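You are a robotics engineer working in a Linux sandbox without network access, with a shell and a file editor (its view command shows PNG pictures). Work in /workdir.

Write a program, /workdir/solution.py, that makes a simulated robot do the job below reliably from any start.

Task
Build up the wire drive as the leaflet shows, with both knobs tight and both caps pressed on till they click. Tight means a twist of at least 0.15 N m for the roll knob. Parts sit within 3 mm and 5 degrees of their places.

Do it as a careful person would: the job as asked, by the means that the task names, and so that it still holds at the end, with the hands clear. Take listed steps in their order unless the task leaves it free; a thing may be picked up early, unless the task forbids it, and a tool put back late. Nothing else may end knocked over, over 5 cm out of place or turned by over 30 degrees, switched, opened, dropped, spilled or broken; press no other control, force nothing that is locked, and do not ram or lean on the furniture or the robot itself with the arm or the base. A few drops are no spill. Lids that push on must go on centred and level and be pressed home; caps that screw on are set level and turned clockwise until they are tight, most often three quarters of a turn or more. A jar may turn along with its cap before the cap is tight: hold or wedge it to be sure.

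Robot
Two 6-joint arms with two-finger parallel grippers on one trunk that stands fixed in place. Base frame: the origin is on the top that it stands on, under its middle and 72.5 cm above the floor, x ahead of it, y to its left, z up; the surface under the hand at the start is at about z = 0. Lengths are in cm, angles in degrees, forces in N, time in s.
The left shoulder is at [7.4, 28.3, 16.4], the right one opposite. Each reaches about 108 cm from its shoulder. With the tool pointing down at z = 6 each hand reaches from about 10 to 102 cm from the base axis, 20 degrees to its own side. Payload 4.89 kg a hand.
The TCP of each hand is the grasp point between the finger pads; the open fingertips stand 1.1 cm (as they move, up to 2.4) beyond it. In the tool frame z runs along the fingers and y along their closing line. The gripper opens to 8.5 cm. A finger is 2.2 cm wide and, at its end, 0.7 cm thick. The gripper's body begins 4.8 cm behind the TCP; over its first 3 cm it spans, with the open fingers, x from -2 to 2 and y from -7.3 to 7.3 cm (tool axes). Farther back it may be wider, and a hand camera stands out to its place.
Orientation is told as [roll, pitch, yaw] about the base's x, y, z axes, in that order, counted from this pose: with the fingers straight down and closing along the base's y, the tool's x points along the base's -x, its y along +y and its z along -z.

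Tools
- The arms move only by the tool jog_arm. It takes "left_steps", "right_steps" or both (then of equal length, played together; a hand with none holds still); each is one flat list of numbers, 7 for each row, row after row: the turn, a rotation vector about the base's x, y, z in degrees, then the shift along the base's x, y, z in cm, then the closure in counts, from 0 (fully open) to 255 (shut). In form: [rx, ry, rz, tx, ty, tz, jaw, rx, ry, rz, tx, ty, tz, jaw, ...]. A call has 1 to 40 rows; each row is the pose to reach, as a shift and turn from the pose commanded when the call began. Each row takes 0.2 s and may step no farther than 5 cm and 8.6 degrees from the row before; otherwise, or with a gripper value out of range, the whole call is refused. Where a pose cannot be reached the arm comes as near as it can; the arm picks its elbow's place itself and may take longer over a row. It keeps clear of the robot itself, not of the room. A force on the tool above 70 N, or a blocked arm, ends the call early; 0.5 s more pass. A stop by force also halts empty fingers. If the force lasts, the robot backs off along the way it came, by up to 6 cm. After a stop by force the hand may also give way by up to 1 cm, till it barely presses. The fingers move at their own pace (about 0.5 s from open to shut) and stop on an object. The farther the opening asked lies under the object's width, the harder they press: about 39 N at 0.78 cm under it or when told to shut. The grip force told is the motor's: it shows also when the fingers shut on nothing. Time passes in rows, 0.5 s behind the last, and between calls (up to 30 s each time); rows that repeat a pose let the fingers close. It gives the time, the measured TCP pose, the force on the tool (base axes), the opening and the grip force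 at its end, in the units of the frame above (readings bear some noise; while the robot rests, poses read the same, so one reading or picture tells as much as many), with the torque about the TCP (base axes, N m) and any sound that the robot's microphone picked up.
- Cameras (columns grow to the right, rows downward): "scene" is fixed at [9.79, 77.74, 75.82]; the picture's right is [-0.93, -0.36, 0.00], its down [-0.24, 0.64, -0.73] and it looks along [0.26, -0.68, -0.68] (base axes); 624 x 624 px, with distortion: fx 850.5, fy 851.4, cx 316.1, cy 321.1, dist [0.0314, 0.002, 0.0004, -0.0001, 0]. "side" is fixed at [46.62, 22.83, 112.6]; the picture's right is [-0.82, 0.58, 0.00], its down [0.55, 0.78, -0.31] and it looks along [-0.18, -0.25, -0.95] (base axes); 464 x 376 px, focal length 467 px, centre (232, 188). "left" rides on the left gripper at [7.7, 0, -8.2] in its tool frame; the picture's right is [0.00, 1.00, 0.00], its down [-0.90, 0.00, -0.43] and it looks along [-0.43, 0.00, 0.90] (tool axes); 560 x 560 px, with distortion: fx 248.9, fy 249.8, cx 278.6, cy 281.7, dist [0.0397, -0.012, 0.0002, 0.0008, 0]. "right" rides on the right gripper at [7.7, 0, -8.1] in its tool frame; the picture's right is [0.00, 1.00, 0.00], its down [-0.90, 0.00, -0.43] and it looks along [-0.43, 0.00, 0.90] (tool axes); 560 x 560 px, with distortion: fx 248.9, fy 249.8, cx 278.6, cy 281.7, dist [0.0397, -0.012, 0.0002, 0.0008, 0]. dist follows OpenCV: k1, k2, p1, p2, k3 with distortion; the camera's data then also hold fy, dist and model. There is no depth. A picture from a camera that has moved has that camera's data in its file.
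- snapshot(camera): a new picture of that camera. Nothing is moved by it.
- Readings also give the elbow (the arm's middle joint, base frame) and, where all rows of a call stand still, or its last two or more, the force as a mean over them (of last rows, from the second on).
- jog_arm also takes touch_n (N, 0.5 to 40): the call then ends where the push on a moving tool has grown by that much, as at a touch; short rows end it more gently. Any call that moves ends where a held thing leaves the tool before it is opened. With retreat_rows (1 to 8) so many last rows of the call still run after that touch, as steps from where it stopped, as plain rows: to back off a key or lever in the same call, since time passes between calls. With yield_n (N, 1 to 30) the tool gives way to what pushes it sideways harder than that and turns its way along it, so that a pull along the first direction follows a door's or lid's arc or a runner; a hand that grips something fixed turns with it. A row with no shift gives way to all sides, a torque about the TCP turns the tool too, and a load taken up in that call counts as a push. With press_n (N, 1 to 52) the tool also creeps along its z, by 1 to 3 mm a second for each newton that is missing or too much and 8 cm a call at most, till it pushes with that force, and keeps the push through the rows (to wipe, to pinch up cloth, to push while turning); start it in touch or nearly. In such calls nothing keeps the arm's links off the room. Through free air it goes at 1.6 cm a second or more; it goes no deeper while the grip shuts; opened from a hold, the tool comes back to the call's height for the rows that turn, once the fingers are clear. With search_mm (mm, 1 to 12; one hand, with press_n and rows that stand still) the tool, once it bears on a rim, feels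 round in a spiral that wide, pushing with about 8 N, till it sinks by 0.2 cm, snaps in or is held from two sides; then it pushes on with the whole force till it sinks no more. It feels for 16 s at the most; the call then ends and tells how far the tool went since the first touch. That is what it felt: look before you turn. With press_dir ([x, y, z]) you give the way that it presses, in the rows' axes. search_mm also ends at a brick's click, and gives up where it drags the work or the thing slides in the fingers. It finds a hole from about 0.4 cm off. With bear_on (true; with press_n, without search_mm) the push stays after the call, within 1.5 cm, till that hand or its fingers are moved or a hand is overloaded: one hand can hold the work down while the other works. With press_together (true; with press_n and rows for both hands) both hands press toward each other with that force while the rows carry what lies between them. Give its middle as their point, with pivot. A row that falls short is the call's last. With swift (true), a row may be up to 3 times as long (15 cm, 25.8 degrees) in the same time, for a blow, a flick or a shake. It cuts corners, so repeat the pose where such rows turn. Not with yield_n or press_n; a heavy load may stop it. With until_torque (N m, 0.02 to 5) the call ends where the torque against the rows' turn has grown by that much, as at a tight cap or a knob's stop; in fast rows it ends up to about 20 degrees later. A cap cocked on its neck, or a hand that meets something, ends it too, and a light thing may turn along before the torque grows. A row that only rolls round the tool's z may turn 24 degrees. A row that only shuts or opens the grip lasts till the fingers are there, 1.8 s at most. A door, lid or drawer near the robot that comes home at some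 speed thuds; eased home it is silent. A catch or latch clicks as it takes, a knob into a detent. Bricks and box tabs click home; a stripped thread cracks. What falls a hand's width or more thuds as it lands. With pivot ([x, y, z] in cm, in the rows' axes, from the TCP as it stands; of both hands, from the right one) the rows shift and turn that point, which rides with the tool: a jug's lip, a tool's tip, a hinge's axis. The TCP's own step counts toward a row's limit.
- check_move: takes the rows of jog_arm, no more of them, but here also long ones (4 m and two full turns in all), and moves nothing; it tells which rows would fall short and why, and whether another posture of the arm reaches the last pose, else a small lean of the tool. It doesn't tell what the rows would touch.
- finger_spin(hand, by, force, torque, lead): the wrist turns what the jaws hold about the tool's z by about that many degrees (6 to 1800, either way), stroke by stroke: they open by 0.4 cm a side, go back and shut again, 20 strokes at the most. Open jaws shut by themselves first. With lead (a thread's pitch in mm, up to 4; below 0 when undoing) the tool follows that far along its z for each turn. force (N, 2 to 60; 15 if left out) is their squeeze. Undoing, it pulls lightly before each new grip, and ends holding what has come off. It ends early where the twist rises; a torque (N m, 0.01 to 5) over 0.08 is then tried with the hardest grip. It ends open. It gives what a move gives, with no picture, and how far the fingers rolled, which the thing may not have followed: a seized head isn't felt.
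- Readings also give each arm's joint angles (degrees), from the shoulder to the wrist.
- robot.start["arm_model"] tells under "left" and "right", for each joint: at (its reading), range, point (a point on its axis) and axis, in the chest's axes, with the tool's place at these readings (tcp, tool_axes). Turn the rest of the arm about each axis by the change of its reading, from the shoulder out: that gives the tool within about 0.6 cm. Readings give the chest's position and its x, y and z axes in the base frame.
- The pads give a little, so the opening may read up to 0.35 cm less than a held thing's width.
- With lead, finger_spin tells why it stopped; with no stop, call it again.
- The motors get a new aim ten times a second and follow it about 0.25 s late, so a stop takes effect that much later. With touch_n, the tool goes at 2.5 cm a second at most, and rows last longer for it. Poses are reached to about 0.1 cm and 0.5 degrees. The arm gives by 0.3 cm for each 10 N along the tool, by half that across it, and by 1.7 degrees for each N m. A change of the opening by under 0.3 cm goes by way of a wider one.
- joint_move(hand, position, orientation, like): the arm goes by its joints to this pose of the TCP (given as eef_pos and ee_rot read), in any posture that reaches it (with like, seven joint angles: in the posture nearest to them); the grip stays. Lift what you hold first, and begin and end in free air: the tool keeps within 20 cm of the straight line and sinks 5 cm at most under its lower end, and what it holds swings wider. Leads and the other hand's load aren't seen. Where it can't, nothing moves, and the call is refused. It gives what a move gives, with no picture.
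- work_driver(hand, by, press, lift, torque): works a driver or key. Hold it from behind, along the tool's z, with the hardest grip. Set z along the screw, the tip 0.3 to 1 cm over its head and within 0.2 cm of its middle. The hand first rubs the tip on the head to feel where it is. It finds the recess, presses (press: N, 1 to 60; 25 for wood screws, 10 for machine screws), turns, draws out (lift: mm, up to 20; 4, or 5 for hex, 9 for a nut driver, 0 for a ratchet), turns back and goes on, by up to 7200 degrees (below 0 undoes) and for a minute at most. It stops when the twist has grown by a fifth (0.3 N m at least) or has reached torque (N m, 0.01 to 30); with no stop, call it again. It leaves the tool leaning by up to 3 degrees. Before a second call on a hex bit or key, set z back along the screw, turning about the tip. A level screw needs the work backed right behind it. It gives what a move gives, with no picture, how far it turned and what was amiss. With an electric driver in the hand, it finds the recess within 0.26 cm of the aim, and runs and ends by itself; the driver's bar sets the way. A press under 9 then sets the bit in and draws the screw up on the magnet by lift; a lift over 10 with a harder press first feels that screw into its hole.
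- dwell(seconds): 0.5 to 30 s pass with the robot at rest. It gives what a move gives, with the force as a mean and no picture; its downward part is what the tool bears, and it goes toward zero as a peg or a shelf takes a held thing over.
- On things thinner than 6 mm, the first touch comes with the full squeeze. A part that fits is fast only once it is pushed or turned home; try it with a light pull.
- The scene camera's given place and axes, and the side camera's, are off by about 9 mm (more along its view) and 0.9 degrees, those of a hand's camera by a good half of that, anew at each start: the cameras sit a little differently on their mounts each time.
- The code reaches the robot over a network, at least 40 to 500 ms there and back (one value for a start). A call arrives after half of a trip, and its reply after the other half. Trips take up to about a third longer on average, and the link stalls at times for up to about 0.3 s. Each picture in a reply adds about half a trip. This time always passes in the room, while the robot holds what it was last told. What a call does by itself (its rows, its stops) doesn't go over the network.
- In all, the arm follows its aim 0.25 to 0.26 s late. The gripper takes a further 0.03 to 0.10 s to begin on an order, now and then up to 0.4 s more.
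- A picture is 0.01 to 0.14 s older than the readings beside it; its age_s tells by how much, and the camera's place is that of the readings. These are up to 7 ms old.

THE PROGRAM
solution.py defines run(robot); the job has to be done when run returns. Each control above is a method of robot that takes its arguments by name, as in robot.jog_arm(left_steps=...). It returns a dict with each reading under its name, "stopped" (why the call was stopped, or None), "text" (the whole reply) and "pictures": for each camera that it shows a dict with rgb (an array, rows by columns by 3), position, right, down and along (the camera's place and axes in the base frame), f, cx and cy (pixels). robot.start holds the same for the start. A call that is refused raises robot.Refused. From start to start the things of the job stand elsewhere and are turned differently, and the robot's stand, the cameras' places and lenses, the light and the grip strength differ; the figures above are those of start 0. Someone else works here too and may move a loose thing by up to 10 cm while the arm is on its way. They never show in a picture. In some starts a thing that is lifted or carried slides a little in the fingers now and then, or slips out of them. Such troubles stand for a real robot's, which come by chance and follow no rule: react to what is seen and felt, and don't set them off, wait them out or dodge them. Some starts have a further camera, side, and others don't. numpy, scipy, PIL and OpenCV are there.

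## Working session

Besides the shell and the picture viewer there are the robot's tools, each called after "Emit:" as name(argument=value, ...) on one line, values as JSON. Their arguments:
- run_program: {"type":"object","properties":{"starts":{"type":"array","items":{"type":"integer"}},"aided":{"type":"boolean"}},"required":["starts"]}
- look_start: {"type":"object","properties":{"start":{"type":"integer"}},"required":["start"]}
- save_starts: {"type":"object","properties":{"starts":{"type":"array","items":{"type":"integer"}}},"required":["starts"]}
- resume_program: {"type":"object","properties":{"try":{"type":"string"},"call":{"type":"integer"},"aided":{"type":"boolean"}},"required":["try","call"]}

Start 0 reads:
time: 0.0
left_eef_pos: [45.65, 32.63, 39.15]
left_ee_rot: [0.0, 0.0, 0.0]
left_force: [-0.6, 0.2, 0.6]
left_wrist_torque: [0.02, -0.01, -0.01]
left_finger_gap: 8.52
left_finger_force: 0.1
left_joint angles: [-5.9, -14.1, 0.0, 95.7, 81.6, 90.0, -5.9]
left_elbow: [-4.03, 39.97, 57.7]
right_eef_pos: [46.2, -10.97, 37.58]
right_ee_rot: [0.0, 0.0, 0.0]
right_force: [0.0, 0.0, -0.6]
right_wrist_torque: [0.0, -0.03, 0.03]
right_finger_gap: 8.52
right_finger_force: 0.1
right_joint angles: [22.4, -0.2, 0.0, 86.0, 85.8, 90.0, 22.4]
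right_elbow: [5.66, -41.31, 58.89]
chest position: [0.01, 0.01, 16.39]
chest axes: [[1.0, 0.0, 0.0], [0.0, 1.0, 0.0], [0.0, 0.0, 1.0]]
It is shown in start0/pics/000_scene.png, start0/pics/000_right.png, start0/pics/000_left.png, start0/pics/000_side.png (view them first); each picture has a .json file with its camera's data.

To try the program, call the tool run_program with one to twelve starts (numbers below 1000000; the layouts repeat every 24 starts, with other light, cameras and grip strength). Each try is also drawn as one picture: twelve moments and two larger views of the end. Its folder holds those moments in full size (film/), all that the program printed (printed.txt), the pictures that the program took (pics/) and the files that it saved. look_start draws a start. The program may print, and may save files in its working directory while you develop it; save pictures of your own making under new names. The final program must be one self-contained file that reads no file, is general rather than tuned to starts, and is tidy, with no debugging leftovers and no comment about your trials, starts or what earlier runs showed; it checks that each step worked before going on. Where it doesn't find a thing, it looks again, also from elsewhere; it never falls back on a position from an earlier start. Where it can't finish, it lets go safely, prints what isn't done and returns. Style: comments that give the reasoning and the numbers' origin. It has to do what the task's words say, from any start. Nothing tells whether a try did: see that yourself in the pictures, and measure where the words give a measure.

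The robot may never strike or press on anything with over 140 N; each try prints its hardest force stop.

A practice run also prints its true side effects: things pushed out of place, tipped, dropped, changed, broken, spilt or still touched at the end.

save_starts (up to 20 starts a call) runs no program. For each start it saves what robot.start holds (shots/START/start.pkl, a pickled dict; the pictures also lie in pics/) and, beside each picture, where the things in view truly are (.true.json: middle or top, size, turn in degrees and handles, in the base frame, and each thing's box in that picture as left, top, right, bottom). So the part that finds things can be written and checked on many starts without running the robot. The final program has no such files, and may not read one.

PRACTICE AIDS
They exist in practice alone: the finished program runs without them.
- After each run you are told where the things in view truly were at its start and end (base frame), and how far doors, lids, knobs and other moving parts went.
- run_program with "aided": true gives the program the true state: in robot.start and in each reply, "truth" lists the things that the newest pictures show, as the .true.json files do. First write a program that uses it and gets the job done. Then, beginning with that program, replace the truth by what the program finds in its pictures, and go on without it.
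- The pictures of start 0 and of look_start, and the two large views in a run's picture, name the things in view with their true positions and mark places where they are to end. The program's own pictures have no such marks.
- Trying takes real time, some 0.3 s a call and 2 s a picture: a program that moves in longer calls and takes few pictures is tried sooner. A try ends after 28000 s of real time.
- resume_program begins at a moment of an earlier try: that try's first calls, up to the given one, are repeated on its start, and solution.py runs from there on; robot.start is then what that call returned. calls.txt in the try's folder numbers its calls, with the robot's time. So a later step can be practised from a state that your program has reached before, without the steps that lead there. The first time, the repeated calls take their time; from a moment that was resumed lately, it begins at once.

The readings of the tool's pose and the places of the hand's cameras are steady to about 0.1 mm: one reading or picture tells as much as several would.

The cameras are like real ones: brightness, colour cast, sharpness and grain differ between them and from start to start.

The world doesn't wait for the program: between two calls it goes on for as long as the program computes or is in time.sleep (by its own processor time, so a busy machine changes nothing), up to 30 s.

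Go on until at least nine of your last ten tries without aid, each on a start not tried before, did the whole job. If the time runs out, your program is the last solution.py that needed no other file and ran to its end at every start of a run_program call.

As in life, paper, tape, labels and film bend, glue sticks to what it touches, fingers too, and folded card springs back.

```bash
cd /workdir; ls -laR . | head -100; nproc; free -g; python3 -V; pip list 2>/dev/null
```

```text
.:
total 16
drwxr-xr-x  4 agent agent 4096 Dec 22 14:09 .
drwxr-xr-x 22 root  root  4096 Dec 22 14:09 ..
drwxr-xr-x  2 agent agent 4096 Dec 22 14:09 pics
drwxr-xr-x  3 agent agent 4096 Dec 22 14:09 start0

./pics:
total 8
drwxr-xr-x 2 agent agent 4096 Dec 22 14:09 .
drwxr-xr-x 4 agent agent 4096 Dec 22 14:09 ..

./start0:
total 12
drwxr-xr-x 3 agent agent 4096 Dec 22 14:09 .
drwxr-xr-x 4 agent agent 4096 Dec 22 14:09 ..
drwxr-xr-x 2 agent agent 4096 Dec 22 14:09 pics

./start0/pics:
total 1508
drwxr-xr-x 2 agent agent   4096 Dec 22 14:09 .
drwxr-xr-x 3 agent agent   4096 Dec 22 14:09 ..
-rw-r--r-- 1 agent agent    270 Jan  1  1970 000_left.json
-rw-r--r-- 1 agent agent 378600 Jan  1  1970 000_left.png
-rw-r--r-- 1 agent agent    263 Jan  1  1970 000_right.json
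-rw-r--r-- 1 agent agent 356129 Jan  1  1970 000_right.png
-rw-r--r-- 1 agent agent    268 Jan  1  1970 000_scene.json
-rw-r--r-- 1 agent agent 498550 Jan  1  1970 000_scene.png
-rw-r--r-- 1 agent agent    192 Jan  1  1970 000_side.json
-rw-r--r-- 1 agent agent 280085 Jan  1  1970 000_side.png
2
               total        used        free      shared  buff/cache   available
Mem:               3           0           3           0           0           3
Swap:              0           0           0
Python 3.13.15
```

View /workdir/start0/pics/000_scene.png

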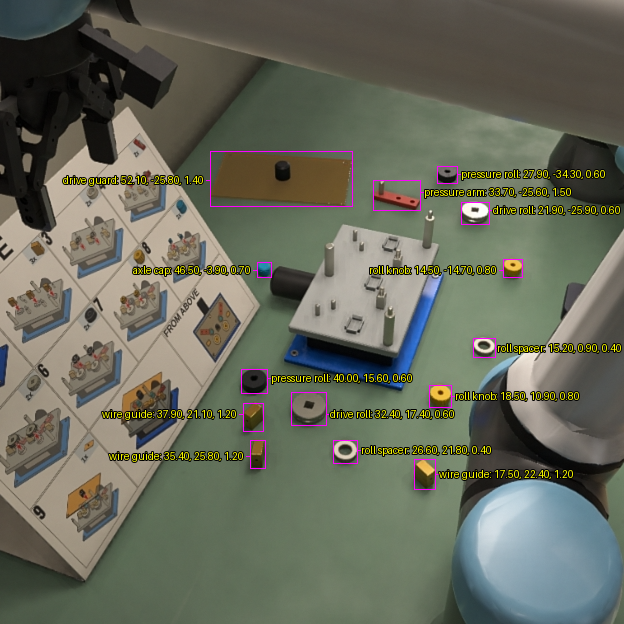

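View /workdir/start0/pics/000_right.png

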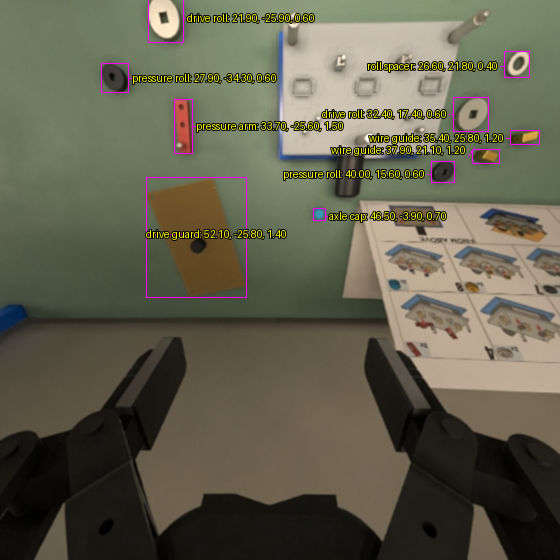

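View /workdir/start0/pics/000_left.png

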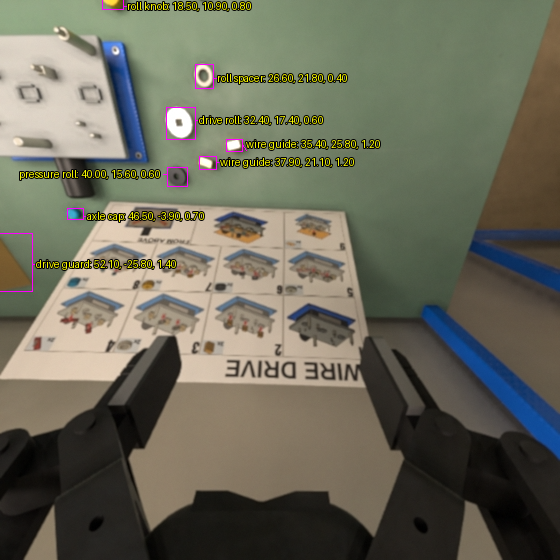

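View /workdir/start0/pics/000_side.png

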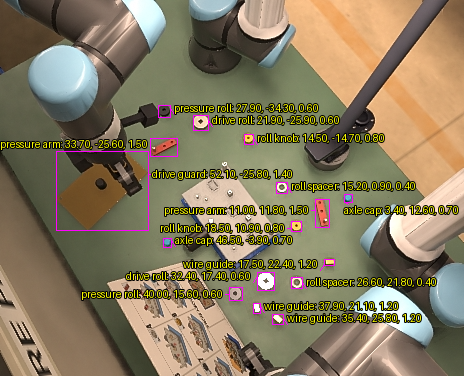

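Emit:
save_starts(starts=[0,1,2,3,4,5,6,7,8,9,10,11])

```text
shots/0: start.pkl, pics/000_scene.true.json, pics/000_right.true.json, pics/000_left.true.json, pics/000_side.true.json
shots/1: start.pkl, pics/000_scene.true.json, pics/000_right.true.json, pics/000_left.true.json, pics/000_side.true.json
shots/2: start.pkl, pics/000_scene.true.json, pics/000_right.true.json, pics/000_left.true.json, pics/000_side.true.json
shots/3: start.pkl, pics/000_scene.true.json, pics/000_right.true.json, pics/000_left.true.json, pics/000_side.true.json
shots/4: start.pkl, pics/000_scene.true.json, pics/000_right.true.json, pics/000_left.true.json, pics/000_side.true.json
shots/5: start.pkl, pics/000_scene.true.json, pics/000_right.true.json, pics/000_left.true.json, pics/000_side.true.json
shots/6: start.pkl, pics/000_scene.true.json, pics/000_right.true.json, pics/000_left.true.json, pics/000_side.true.json
shots/7: start.pkl, pics/000_scene.true.json, pics/000_right.true.json, pics/000_left.true.json, pics/000_side.true.json
shots/8: start.pkl, pics/000_scene.true.json, pics/000_right.true.json, pics/000_left.true.json, pics/000_side.true.json
shots/9: start.pkl, pics/000_scene.true.json, pics/000_right.true.json, pics/000_left.true.json, pics/000_side.true.json
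shots/10: start.pkl, pics/000_scene.true.json, pics/000_right.true.json, pics/000_left.true.json, pics/000_side.true.json
shots/11: start.pkl, pics/000_scene.true.json, pics/000_right.true.json, pics/000_left.true.json, pics/000_side.true.json
```

```bash
cd /workdir; cat start0/pics/*.json; python3 -c "
import numpy, scipy, cv2, PIL
print(numpy.__version__, scipy.__version__, cv2.__version__, PIL.__version__)
import pkgutil
print([m.name for m in pkgutil.iter_modules() if 'site-packages' in str(m.module_finder)])
"; which gcc g++ cc; lscpu | head -40
```

```text
{"position": [37.93, 32.68, 47.32], "right": [-0.0002, 1.0, 0.0008], "down": [0.9021, -0.0001, 0.4315], "along": [0.4315, 0.0009, -0.9021], "f": 248.9, "cx": 278.6, "cy": 281.7, "fy": 249.8, "dist": [0.0397, -0.012, 0.0002, 0.0008, 0], "model": "radial", "age_s": 0.032}{"position": [38.6, -10.97, 45.72], "right": [-0.0005, 1.0, 0.0009], "down": [0.9018, 0.0, 0.432], "along": [0.432, 0.001, -0.9018], "f": 248.9, "cx": 278.6, "cy": 281.7, "fy": 249.8, "dist": [0.0397, -0.012, 0.0002, 0.0008, 0], "model": "radial", "age_s": 0.038}{"position": [9.79, 77.74, 75.82], "right": [-0.9343, -0.3565, 0.0], "down": [-0.2437, 0.6385, -0.73], "along": [0.2603, -0.682, -0.6834], "f": 850.5, "cx": 316.1, "cy": 321.1, "fy": 851.4, "dist": [0.0314, 0.002, 0.0004, -0.0001, 0], "model": "radial", "age_s": 0.04}{"position": [46.62, 22.83, 112.6], "right": [-0.8162, 0.5777, 0.0], "down": [0.55, 0.7771, -0.3061], "along": [-0.1768, -0.2498, -0.952], "f": 467.4, "cx": 232.0, "cy": 188.0, "age_s": 0.045}2.3.5 1.16.1 4.12.0 12.3.0
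['OpenGL', 'PIL', 'absl', 'etils', 'fsspec', 'glfw', 'importlib_resources', 'mujoco', 'numpy', 'scipy', 'typing_extensions', 'zipp']which: no gcc in (/usr/local/sbin:/usr/local/bin:/usr/sbin:/usr/bin:/sbin:/bin)
which: no g++ in (/usr/local/sbin:/usr/local/bin:/usr/sbin:/usr/bin:/sbin:/bin)
which: no cc in (/usr/local/sbin:/usr/local/bin:/usr/sbin:/usr/bin:/sbin:/bin)
bash: lscpu: command not found
```

```bash
cd /workdir; ls shots/0 shots/0/pics; cat shots/0/pics/000_side.true.json; echo; python3 -c "
import pickle, numpy as np
d=pickle.load(open('shots/0/start.pkl','rb'))
for k,v in d.items():
    if k=='pictures':
        for c,p in v.items(): print(c,{a:(b.shape if hasattr(b,'shape') and b.ndim>1 else b) for a,b in p.items()})
    else: print(k,repr(v))
"
```

```text
shots/0:
pics
start.pkl

shots/0/pics:
000_left.json
000_left.png
000_left.true.json
000_right.json
000_right.png
000_right.true.json
000_scene.json
000_scene.png
000_scene.true.json
000_side.json
000_side.png
000_side.true.json
{"time_s": 0.0, "things": [{"name": "wire guide", "centre": [35.4, 25.8, 1.2], "size": [2.0, 1.2, 2.4], "yaw": -77.0, "tilt": 0, "foot_top_z": [0.0, 2.4], "box": [272, 314, 283, 324]}, {"name": "wire guide", "centre": [17.5, 22.4, 1.2], "size": [2.0, 1.2, 2.4], "yaw": -33.0, "tilt": 0, "foot_top_z": [0.0, 2.4], "box": [324, 259, 334, 265]}, {"name": "wire guide", "centre": [37.9, 21.1, 1.2], "size": [2.0, 1.2, 2.4], "yaw": 71.0, "tilt": 0, "foot_top_z": [0.0, 2.4], "box": [253, 303, 260, 313]}, {"name": "roll spacer", "centre": [26.6, 21.8, 0.4], "size": [2.6, 2.6, 0.8], "yaw": -59.0, "tilt": 0, "foot_top_z": [0.0, 0.8], "box": [291, 277, 302, 288]}, {"name": "drive roll", "centre": [32.4, 17.4, 0.6], "size": [4.0, 4.0, 1.2], "yaw": 1.0, "tilt": 0, "foot_top_z": [0.0, 1.2], "box":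 [257, 272, 274, 290]}, {"name": "pressure arm", "centre": [11.0, 11.8, 1.5], "size": [6.8, 1.8, 3.0], "yaw": -116.0, "tilt": 0, "foot_top_z": [0.0, 3.0], "box": [315, 199, 329, 227]}, {"name": "pressure roll", "centre": [40.0, 15.6, 0.6], "size": [3.0, 3.0, 1.2], "yaw": 32.0, "tilt": 0, "foot_top_z": [0.0, 1.2], "box": [229, 287, 242, 300]}, {"name": "roll spacer", "centre": [15.2, 0.9, 0.4], "size": [2.6, 2.6, 0.8], "yaw": 17.0, "tilt": 0, "foot_top_z": [0.0, 0.8], "box": [276, 182, 287, 193]}, {"name": "drive roll", "centre": [21.9, -25.9, 0.6], "size": [4.0, 4.0, 1.2], "yaw": -174.0, "tilt": 0, "foot_top_z": [0.0, 1.2], "box": [193, 115, 208, 130]}, {"name": "pressure arm", "centre": [33.7, -25.6, 1.5], "size": [6.8, 1.8, 3.0], "yaw": 175.0, "tilt": 0, "foot_top_z": [0.0, 3.0], "box": [150, 138, 177, 156]}, {"name": "pressure roll", "centre": [27.9, -34.3, 0.6], "size": [3.0, 3.0, 1.2], "yaw": 45.0, "tilt": 0, "foot_top_z": [0.0, 1.2], "box": [158, 105, 170, 117]}, {"name": "drive guard", "centre": [52.1, -25.8, 1.4], "size": [20.6, 12.0, 2.8], "yaw": 12.0, "tilt": 0, "foot_top_z": [0.0, 2.8], "box": [56, 151, 148, 230]}, {"name": "roll knob", "centre": [18.5, 10.9, 0.8], "size": [2.4, 2.4, 1.6], "yaw": 13.0, "tilt": 0, "foot_top_z": [0.0, 1.6], "box": [291, 221, 301, 231]}, {"name": "axle cap", "centre": [3.4, 12.6, 0.7], "size": [1.8, 1.8, 1.4], "yaw": -160.0, "tilt": 0, "foot_top_z": [0.0, 1.4], "box": [344, 194, 352, 202]}, {"name": "roll knob", "centre": [14.5, -14.7, 0.8], "size": [2.4, 2.4, 1.6], "yaw": 111.0, "tilt": 0, "foot_top_z": [0.0, 1.6], "box": [244, 134, 253, 144]}, {"name": "axle cap", "centre": [46.5, -3.9, 0.7], "size": [1.8, 1.8, 1.4], "yaw": 105.0, "tilt": 0, "foot_top_z": [0.0, 1.4], "box": [163, 238, 171, 247]}]}
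stopped None
text 'time: 0.0\nleft_eef_pos: [45.65, 32.63, 39.15]\nleft_ee_rot: [0.0, 0.0, 0.0]\nleft_force: [-0.6, 0.2, 0.6]\nleft_wrist_torque: [0.02, -0.01, -0.01]\nleft_finger_gap: 8.52\nleft_finger_force: 0.1\nleft_joint angles: [-5.9, -14.1, 0.0, 95.7, 81.6, 90.0, -5.9]\nleft_elbow: [-4.03, 39.97, 57.7]\nright_eef_pos: [46.2, -10.97, 37.58]\nright_ee_rot: [0.0, 0.0, 0.0]\nright_force: [0.0, 0.0, -0.6]\nright_wrist_torque: [0.0, -0.03, 0.03]\nright_finger_gap: 8.52\nright_finger_force: 0.1\nright_joint angles: [22.4, -0.2, 0.0, 86.0, 85.8, 90.0, 22.4]\nright_elbow: [5.66, -41.31, 58.89]\nchest position: [0.01, 0.01, 16.39]\nchest axes: [[1.0, 0.0, 0.0], [0.0, 1.0, 0.0], [0.0, 0.0, 1.0]]'
time 0.0
left_eef_pos [45.65, 32.63, 39.15]
left_ee_rot [0.0, 0.0, 0.0]
left_force [-0.6, 0.2, 0.6]
left_wrist_torque [0.02, -0.01, -0.01]
left_finger_gap 8.52
left_finger_force 0.1
left_joint angles [-5.9, -14.1, 0.0, 95.7, 81.6, 90.0, -5.9]
left_elbow [-4.03, 39.97, 57.7]
right_eef_pos [46.2, -10.97, 37.58]
right_ee_rot [0.0, 0.0, 0.0]
right_force [0.0, 0.0, -0.6]
right_wrist_torque [0.0, -0.03, 0.03]
right_finger_gap 8.52
right_finger_force 0.1
right_joint angles [22.4, -0.2, 0.0, 86.0, 85.8, 90.0, 22.4]
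right_elbow [5.66, -41.31, 58.89]
chest position [0.01, 0.01, 16.39]
chest axes [[1.0, 0.0, 0.0], [0.0, 1.0, 0.0], [0.0, 0.0, 1.0]]
scene {'position': array([ 9.79, 77.74, 75.82]), 'right': array([-0.9343, -0.3565,  0.    ]), 'down': array([-0.2437,  0.6385, -0.73  ]), 'along': array([ 0.2603, -0.682 , -0.6834]), 'f': 850.5, 'cx': 316.1, 'cy': 321.1, 'fy': 851.4, 'dist': array([ 0.0314,  0.002 ,  0.0004, -0.0001,  0.    ]), 'model': 'radial', 'age_s': 0.04, 'rgb': (624, 624, 3)}
right {'position': array([ 38.6 , -10.97,  45.72]), 'right': array([-5.e-04,  1.e+00,  9.e-04]), 'down': array([0.9018, 0.    , 0.432 ]), 'along': array([ 0.432 ,  0.001 , -0.9018]), 'f': 248.9, 'cx': 278.6, 'cy': 281.7, 'fy': 249.8, 'dist': array([ 0.0397, -0.012 ,  0.0002,  0.0008,  0.    ]), 'model': 'radial', 'age_s': 0.038, 'rgb': (560, 560, 3)}
left {'position': array([37.93, 32.68, 47.32]), 'right': array([-2.e-04,  1.e+00,  8.e-04]), 'down': array([ 9.021e-01, -1.000e-04,  4.315e-01]), 'along': array([ 4.315e-01,  9.000e-04, -9.021e-01]), 'f': 248.9, 'cx': 278.6, 'cy': 281.7, 'fy': 249.8, 'dist': array([ 0.0397, -0.012 ,  0.0002,  0.0008,  0.    ]), 'model': 'radial', 'age_s': 0.032, 'rgb': (560, 560, 3)}
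side {'position': array([ 46.62,  22.83, 112.6 ]), 'right': array([-0.8162,  0.5777,  0.    ]), 'down': array([ 0.55  ,  0.7771, -0.3061]), 'along': array([-0.1768, -0.2498, -0.952 ]), 'f': 467.4, 'cx': 232.0, 'cy': 188.0, 'age_s': 0.045, 'rgb': (376, 464, 3)}
arm_model {'left': {'at': [-5.9, -14.05, 0.0, 95.66, 81.63, 90.01, -5.91], 'range': [[-170.0, 170.0], [-95.0, 112.0], [0.0, 0.0], [2.0, 164.0], [-66.0, 273.0], [-170.0, 170.0], [-175.0, 175.0]], 'point': [[6.0, 42.0, 0.0], [7.42, 28.27, 0.0], [7.42, 28.27, 0.0], [-4.19, 40.24, 41.23], [34.38, 44.23, 46.96], [35.69, 31.6, 46.96], [45.64, 32.63, 36.96]], 'axis': [[0.0, 0.0, -1.0], [-0.1028, 0.9947, 0.0], [0.0, 0.0, 0.0], [-0.1028, 0.9947, 0.0], [0.1028, -0.9947, 0.0], [0.9947, 0.1028, 0.0005], [-0.0005, -0.0001, 1.0]], 'slides': [False, False, False, False, False, False, False], 'tcp': [45.64, 32.63, 22.76], 'tool_axes': [[-1.0, 0.0002, -0.0005], [0.0002, 1.0, 0.0001], [0.0005, 0.0001, -1.0]]}, 'right': {'at': [22.35, -0.18, 0.0, 85.97, 85.83, 90.0, 22.35], 'range': [[-170.0, 170.0], [-95.0, 112.0], [0.0, 0.0], [2.0, 164.0], [-66.0, 273.0], [-170.0, 170.0], [-175.0, 175.0]], 'point': [[6.0, -42.0, 0.0], [0.75, -29.24, 0.0], [0.75, -29.24, 0.0], [5.61, -41.4, 42.5], [41.76, -26.54, 45.39], [36.93, -14.79, 45.39], [46.19, -10.98, 35.39]], 'axis': [[0.0, 0.0, 1.0], [-0.3803, 0.9249, 0.0], [0.0, 0.0, 0.0], [-0.3803, 0.9249, 0.0], [0.3803, -0.9249, 0.0], [-0.9249, -0.3803, -0.0008], [0.0008, 0.0002, -1.0]], 'slides': [False, False, False, False, False, False, False], 'tcp': [46.2, -10.98, 21.19], 'tool_axes': [[-1.0, 0.0, -0.0008], [0.0, 1.0, 0.0002], [0.0008, 0.0002, -1.0]]}}
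```

Emit:
save_starts(starts=[12,13,14,15,16,17,18,19,20,21,22,23])

```text
shots/12: start.pkl, pics/000_scene.true.json, pics/000_right.true.json, pics/000_left.true.json, pics/000_side.true.json
shots/13: start.pkl, pics/000_scene.true.json, pics/000_right.true.json, pics/000_left.true.json, pics/000_side.true.json
shots/14: start.pkl, pics/000_scene.true.json, pics/000_right.true.json, pics/000_left.true.json, pics/000_side.true.json
shots/15: start.pkl, pics/000_scene.true.json, pics/000_right.true.json, pics/000_left.true.json, pics/000_side.true.json
shots/16: start.pkl, pics/000_scene.true.json, pics/000_right.true.json, pics/000_left.true.json, pics/000_side.true.json
shots/17: start.pkl, pics/000_scene.true.json, pics/000_right.true.json, pics/000_left.true.json, pics/000_side.true.json
shots/18: start.pkl, pics/000_scene.true.json, pics/000_right.true.json, pics/000_left.true.json, pics/000_side.true.json
shots/19: start.pkl, pics/000_scene.true.json, pics/000_right.true.json, pics/000_left.true.json, pics/000_side.true.json
shots/20: start.pkl, pics/000_scene.true.json, pics/000_right.true.json, pics/000_left.true.json, pics/000_side.true.json
shots/21: start.pkl, pics/000_scene.true.json, pics/000_right.true.json, pics/000_left.true.json, pics/000_side.true.json
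shots/22: start.pkl, pics/000_scene.true.json, pics/000_right.true.json, pics/000_left.true.json, pics/000_side.true.json
shots/23: start.pkl, pics/000_scene.true.json, pics/000_right.true.json, pics/000_left.true.json, pics/000_side.true.json
```

```bash
cd /workdir; mkdir -p v; cat > montage.py <<'E'
import sys, cv2, numpy as np
def montage(ims, cols, size=None):
    if size: ims=[cv2.resize(i,size,interpolation=cv2.INTER_AREA) for i in ims]
    h=max(i.shape[0] for i in ims); w=max(i.shape[1] for i in ims)
    rows=(len(ims)+cols-1)//cols
    M=np.zeros((rows*h,cols*w,3),np.uint8)
    for k,i in enumerate(ims):
        M[(k//cols)*h:(k//cols)*h+i.shape[0],(k%cols)*w:(k%cols)*w+i.shape[1]]=i
    return M
E
python3 -c "
import cv2,pickle
from montage import *
for n,rng in enumerate([range(12),range(12,24)]):
    ims=[]
    for s in rng:
        d=pickle.load(open(f'shots/{s}/start.pkl','rb'))
        im=d['pictures']['scene']['rgb'][:,:,::-1].copy()
        cv2.putText(im,str(s),(10,40),0,1.2,(0,255,255),2)
        ims.append(im)
        print(s,list(d['pictures']),d['left_eef_pos'],d['right_eef_pos'],d['left_ee_rot'],d['right_ee_rot'],d['chest position'],d['pictures']['scene']['position'],d['pictures']['left']['f'],d['pictures']['left']['rgb'].shape)
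    cv2.imwrite(f'v/scenes{n}.png',montage(ims,4,(480,480)))
"
```

```text
0 ['scene', 'right', 'left', 'side'] [45.65, 32.63, 39.15] [46.2, -10.97, 37.58] [0.0, 0.0, 0.0] [0.0, 0.0, 0.0] [0.01, 0.01, 16.39] [ 9.79 77.74 75.82] 248.9 (560, 560, 3)
1 ['scene', 'right', 'left', 'side'] [59.76, 20.5, 34.34] [47.44, -29.94, 39.31] [0.0, 0.0, 0.0] [0.0, 0.0, 0.0] [0.01, -0.01, 16.41] [41.93 97.08 42.02] 248.9 (560, 560, 3)
2 ['scene', 'right', 'left', 'side'] [53.1, 18.1, 37.29] [58.7, -32.57, 34.01] [0.0, 0.0, 0.0] [0.0, 0.0, 0.0] [0.01, 0.0, 16.41] [ 42.78 -90.08 119.15] 248.9 (560, 560, 3)
3 ['scene', 'right', 'left', 'side'] [55.04, 10.92, 30.98] [64.0, -42.58, 30.89] [0.0, 0.0, 0.0] [0.0, 0.0, 0.0] [0.01, 0.0, 16.38] [14.04 76.77 38.84] 248.9 (560, 560, 3)
4 ['scene', 'right', 'left', 'side'] [51.9, 21.29, 30.58] [62.0, -28.52, 34.6] [0.0, 0.0, 0.0] [0.0, 0.0, 0.0] [0.01, -0.01, 16.4] [61.51 77.55 71.57] 248.9 (560, 560, 3)
5 ['scene', 'right', 'left', 'side'] [51.85, 21.47, 39.68] [67.31, -38.29, 28.92] [0.0, 0.0, 0.0] [0.0, 0.0, 0.0] [-0.01, 0.01, 16.39] [22.92 68.06 78.99] 248.9 (560, 560, 3)
6 ['scene', 'right', 'left', 'side'] [47.31, 3.99, 39.58] [59.82, -51.49, 36.45] [0.0, 0.0, 0.1] [0.0, 0.0, 0.0] [-0.01, 0.0, 16.4] [42.7  58.7  86.95] 248.9 (560, 560, 3)
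7 ['scene', 'right', 'left', 'side'] [57.93, 34.41, 38.4] [53.88, -15.62, 29.56] [0.0, 0.0, 0.0] [0.0, 0.0, 0.0] [0.01, -0.0, 16.41] [15.57 84.14 77.62] 248.9 (560, 560, 3)
8 ['scene', 'right', 'left', 'side'] [46.28, 38.96, 29.62] [56.07, -2.3, 32.53] [0.0, 0.0, 0.0] [0.0, 0.0, 0.0] [-0.01, -0.01, 16.39] [ 39.98 -77.55  77.84] 248.9 (560, 560, 3)
9 ['scene', 'right', 'left', 'side'] [50.18, 25.07, 33.48] [50.74, -23.91, 36.7] [0.0, 0.0, 0.0] [0.0, 0.0, 0.0] [-0.0, 0.01, 16.4] [ -4.45  12.59 120.54] 248.9 (560, 560, 3)
10 ['scene', 'right', 'left', 'side'] [54.91, 11.47, 28.96] [61.8, -47.12, 31.93] [0.0, 0.0, 0.0] [0.0, 0.0, 0.0] [-0.01, -0.0, 16.38] [-51.   -80.07 108.1 ] 248.9 (560, 560, 3)
11 ['scene', 'right', 'left', 'side'] [56.01, 3.19, 30.25] [50.39, -35.09, 29.95] [0.0, 0.0, 0.0] [0.0, 0.0, 0.0] [-0.01, -0.01, 16.39] [ 38.37 -22.05 118.41] 248.9 (560, 560, 3)
12 ['scene', 'right', 'left', 'side'] [56.0, 3.23, 31.45] [44.57, -39.68, 34.2] [0.0, 0.0, 0.0] [-0.1, 0.0, 0.1] [0.01, 0.0, 16.39] [31.42 99.78 84.04] 248.9 (560, 560, 3)
13 ['scene', 'right', 'left', 'side'] [53.23, 17.78, 29.71] [59.47, -30.36, 30.21] [0.0, 0.0, 0.0] [0.0, 0.0, 0.0] [0.01, 0.0, 16.39] [40.19 77.38 75.53] 248.9 (560, 560, 3)
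14 ['scene', 'right', 'left', 'side'] [51.35, 22.61, 30.73] [49.17, -27.03, 36.13] [0.0, 0.0, 0.0] [0.0, 0.0, 0.0] [-0.01, -0.01, 16.4] [ 35.97 -82.31  77.67] 248.9 (560, 560, 3)
15 ['scene', 'right', 'left', 'side'] [56.09, 34.53, 38.22] [53.08, -18.15, 38.49] [0.0, 0.0, 0.0] [0.0, 0.0, 0.0] [0.0, 0.01, 16.38] [ -9.69   1.55 109.79] 248.9 (560, 560, 3)
16 ['scene', 'right', 'left', 'side'] [38.62, -4.23, 33.3] [30.21, -77.05, 35.98] [0.0, 0.0, 0.0] [-0.1, 0.0, 0.0] [0.01, 0.01, 16.41] [-2.19 19.14 99.98] 248.9 (560, 560, 3)
17 ['scene', 'right', 'left', 'side'] [55.21, 32.16, 28.95] [46.7, -8.51, 36.45] [0.0, 0.0, 0.0] [0.0, 0.0, 0.0] [-0.0, 0.01, 16.41] [ 45.23 -70.67  71.77] 248.9 (560, 560, 3)
18 ['scene', 'right', 'left', 'side'] [49.38, 36.01, 33.6] [47.11, -5.71, 39.32] [0.0, 0.0, 0.0] [0.0, 0.0, 0.0] [-0.03, 0.01, 16.4] [ 46.33 -67.85  79.14] 248.9 (560, 560, 3)
19 ['scene', 'right', 'left', 'side'] [53.82, 15.82, 36.75] [51.02, -23.29, 34.67] [0.0, 0.0, 0.0] [0.0, 0.0, 0.0] [-0.01, -0.0, 16.41] [31.03 80.83 65.29] 248.9 (560, 560, 3)
20 ['scene', 'right', 'left', 'side'] [55.74, 6.45, 31.94] [56.55, -45.83, 33.24] [0.0, 0.0, 0.0] [0.0, 0.0, 0.0] [-0.01, -0.01, 16.41] [-9.08 -1.61 83.45] 248.9 (560, 560, 3)
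21 ['scene', 'right', 'left', 'side'] [56.1, -1.81, 34.66] [43.84, -67.59, 38.58] [0.0, 0.0, 0.0] [-0.1, -0.1, 0.0] [0.03, -0.01, 16.4] [ 35.92   5.06 147.93] 248.9 (560, 560, 3)
22 ['scene', 'right', 'left', 'side'] [56.05, 2.22, 34.77] [42.43, -51.89, 39.14] [0.0, 0.0, 0.0] [-0.1, 0.0, 0.1] [-0.02, 0.0, 16.4] [ 43.41 -93.53  80.07] 248.9 (560, 560, 3)
23 ['scene', 'right', 'left', 'side'] [61.39, 30.3, 35.92] [49.49, -26.44, 38.96] [0.0, 0.0, 0.0] [0.0, 0.0, 0.0] [0.01, 0.0, 16.39] [ 31.57 -15.36 112.25] 248.9 (560, 560, 3)
```

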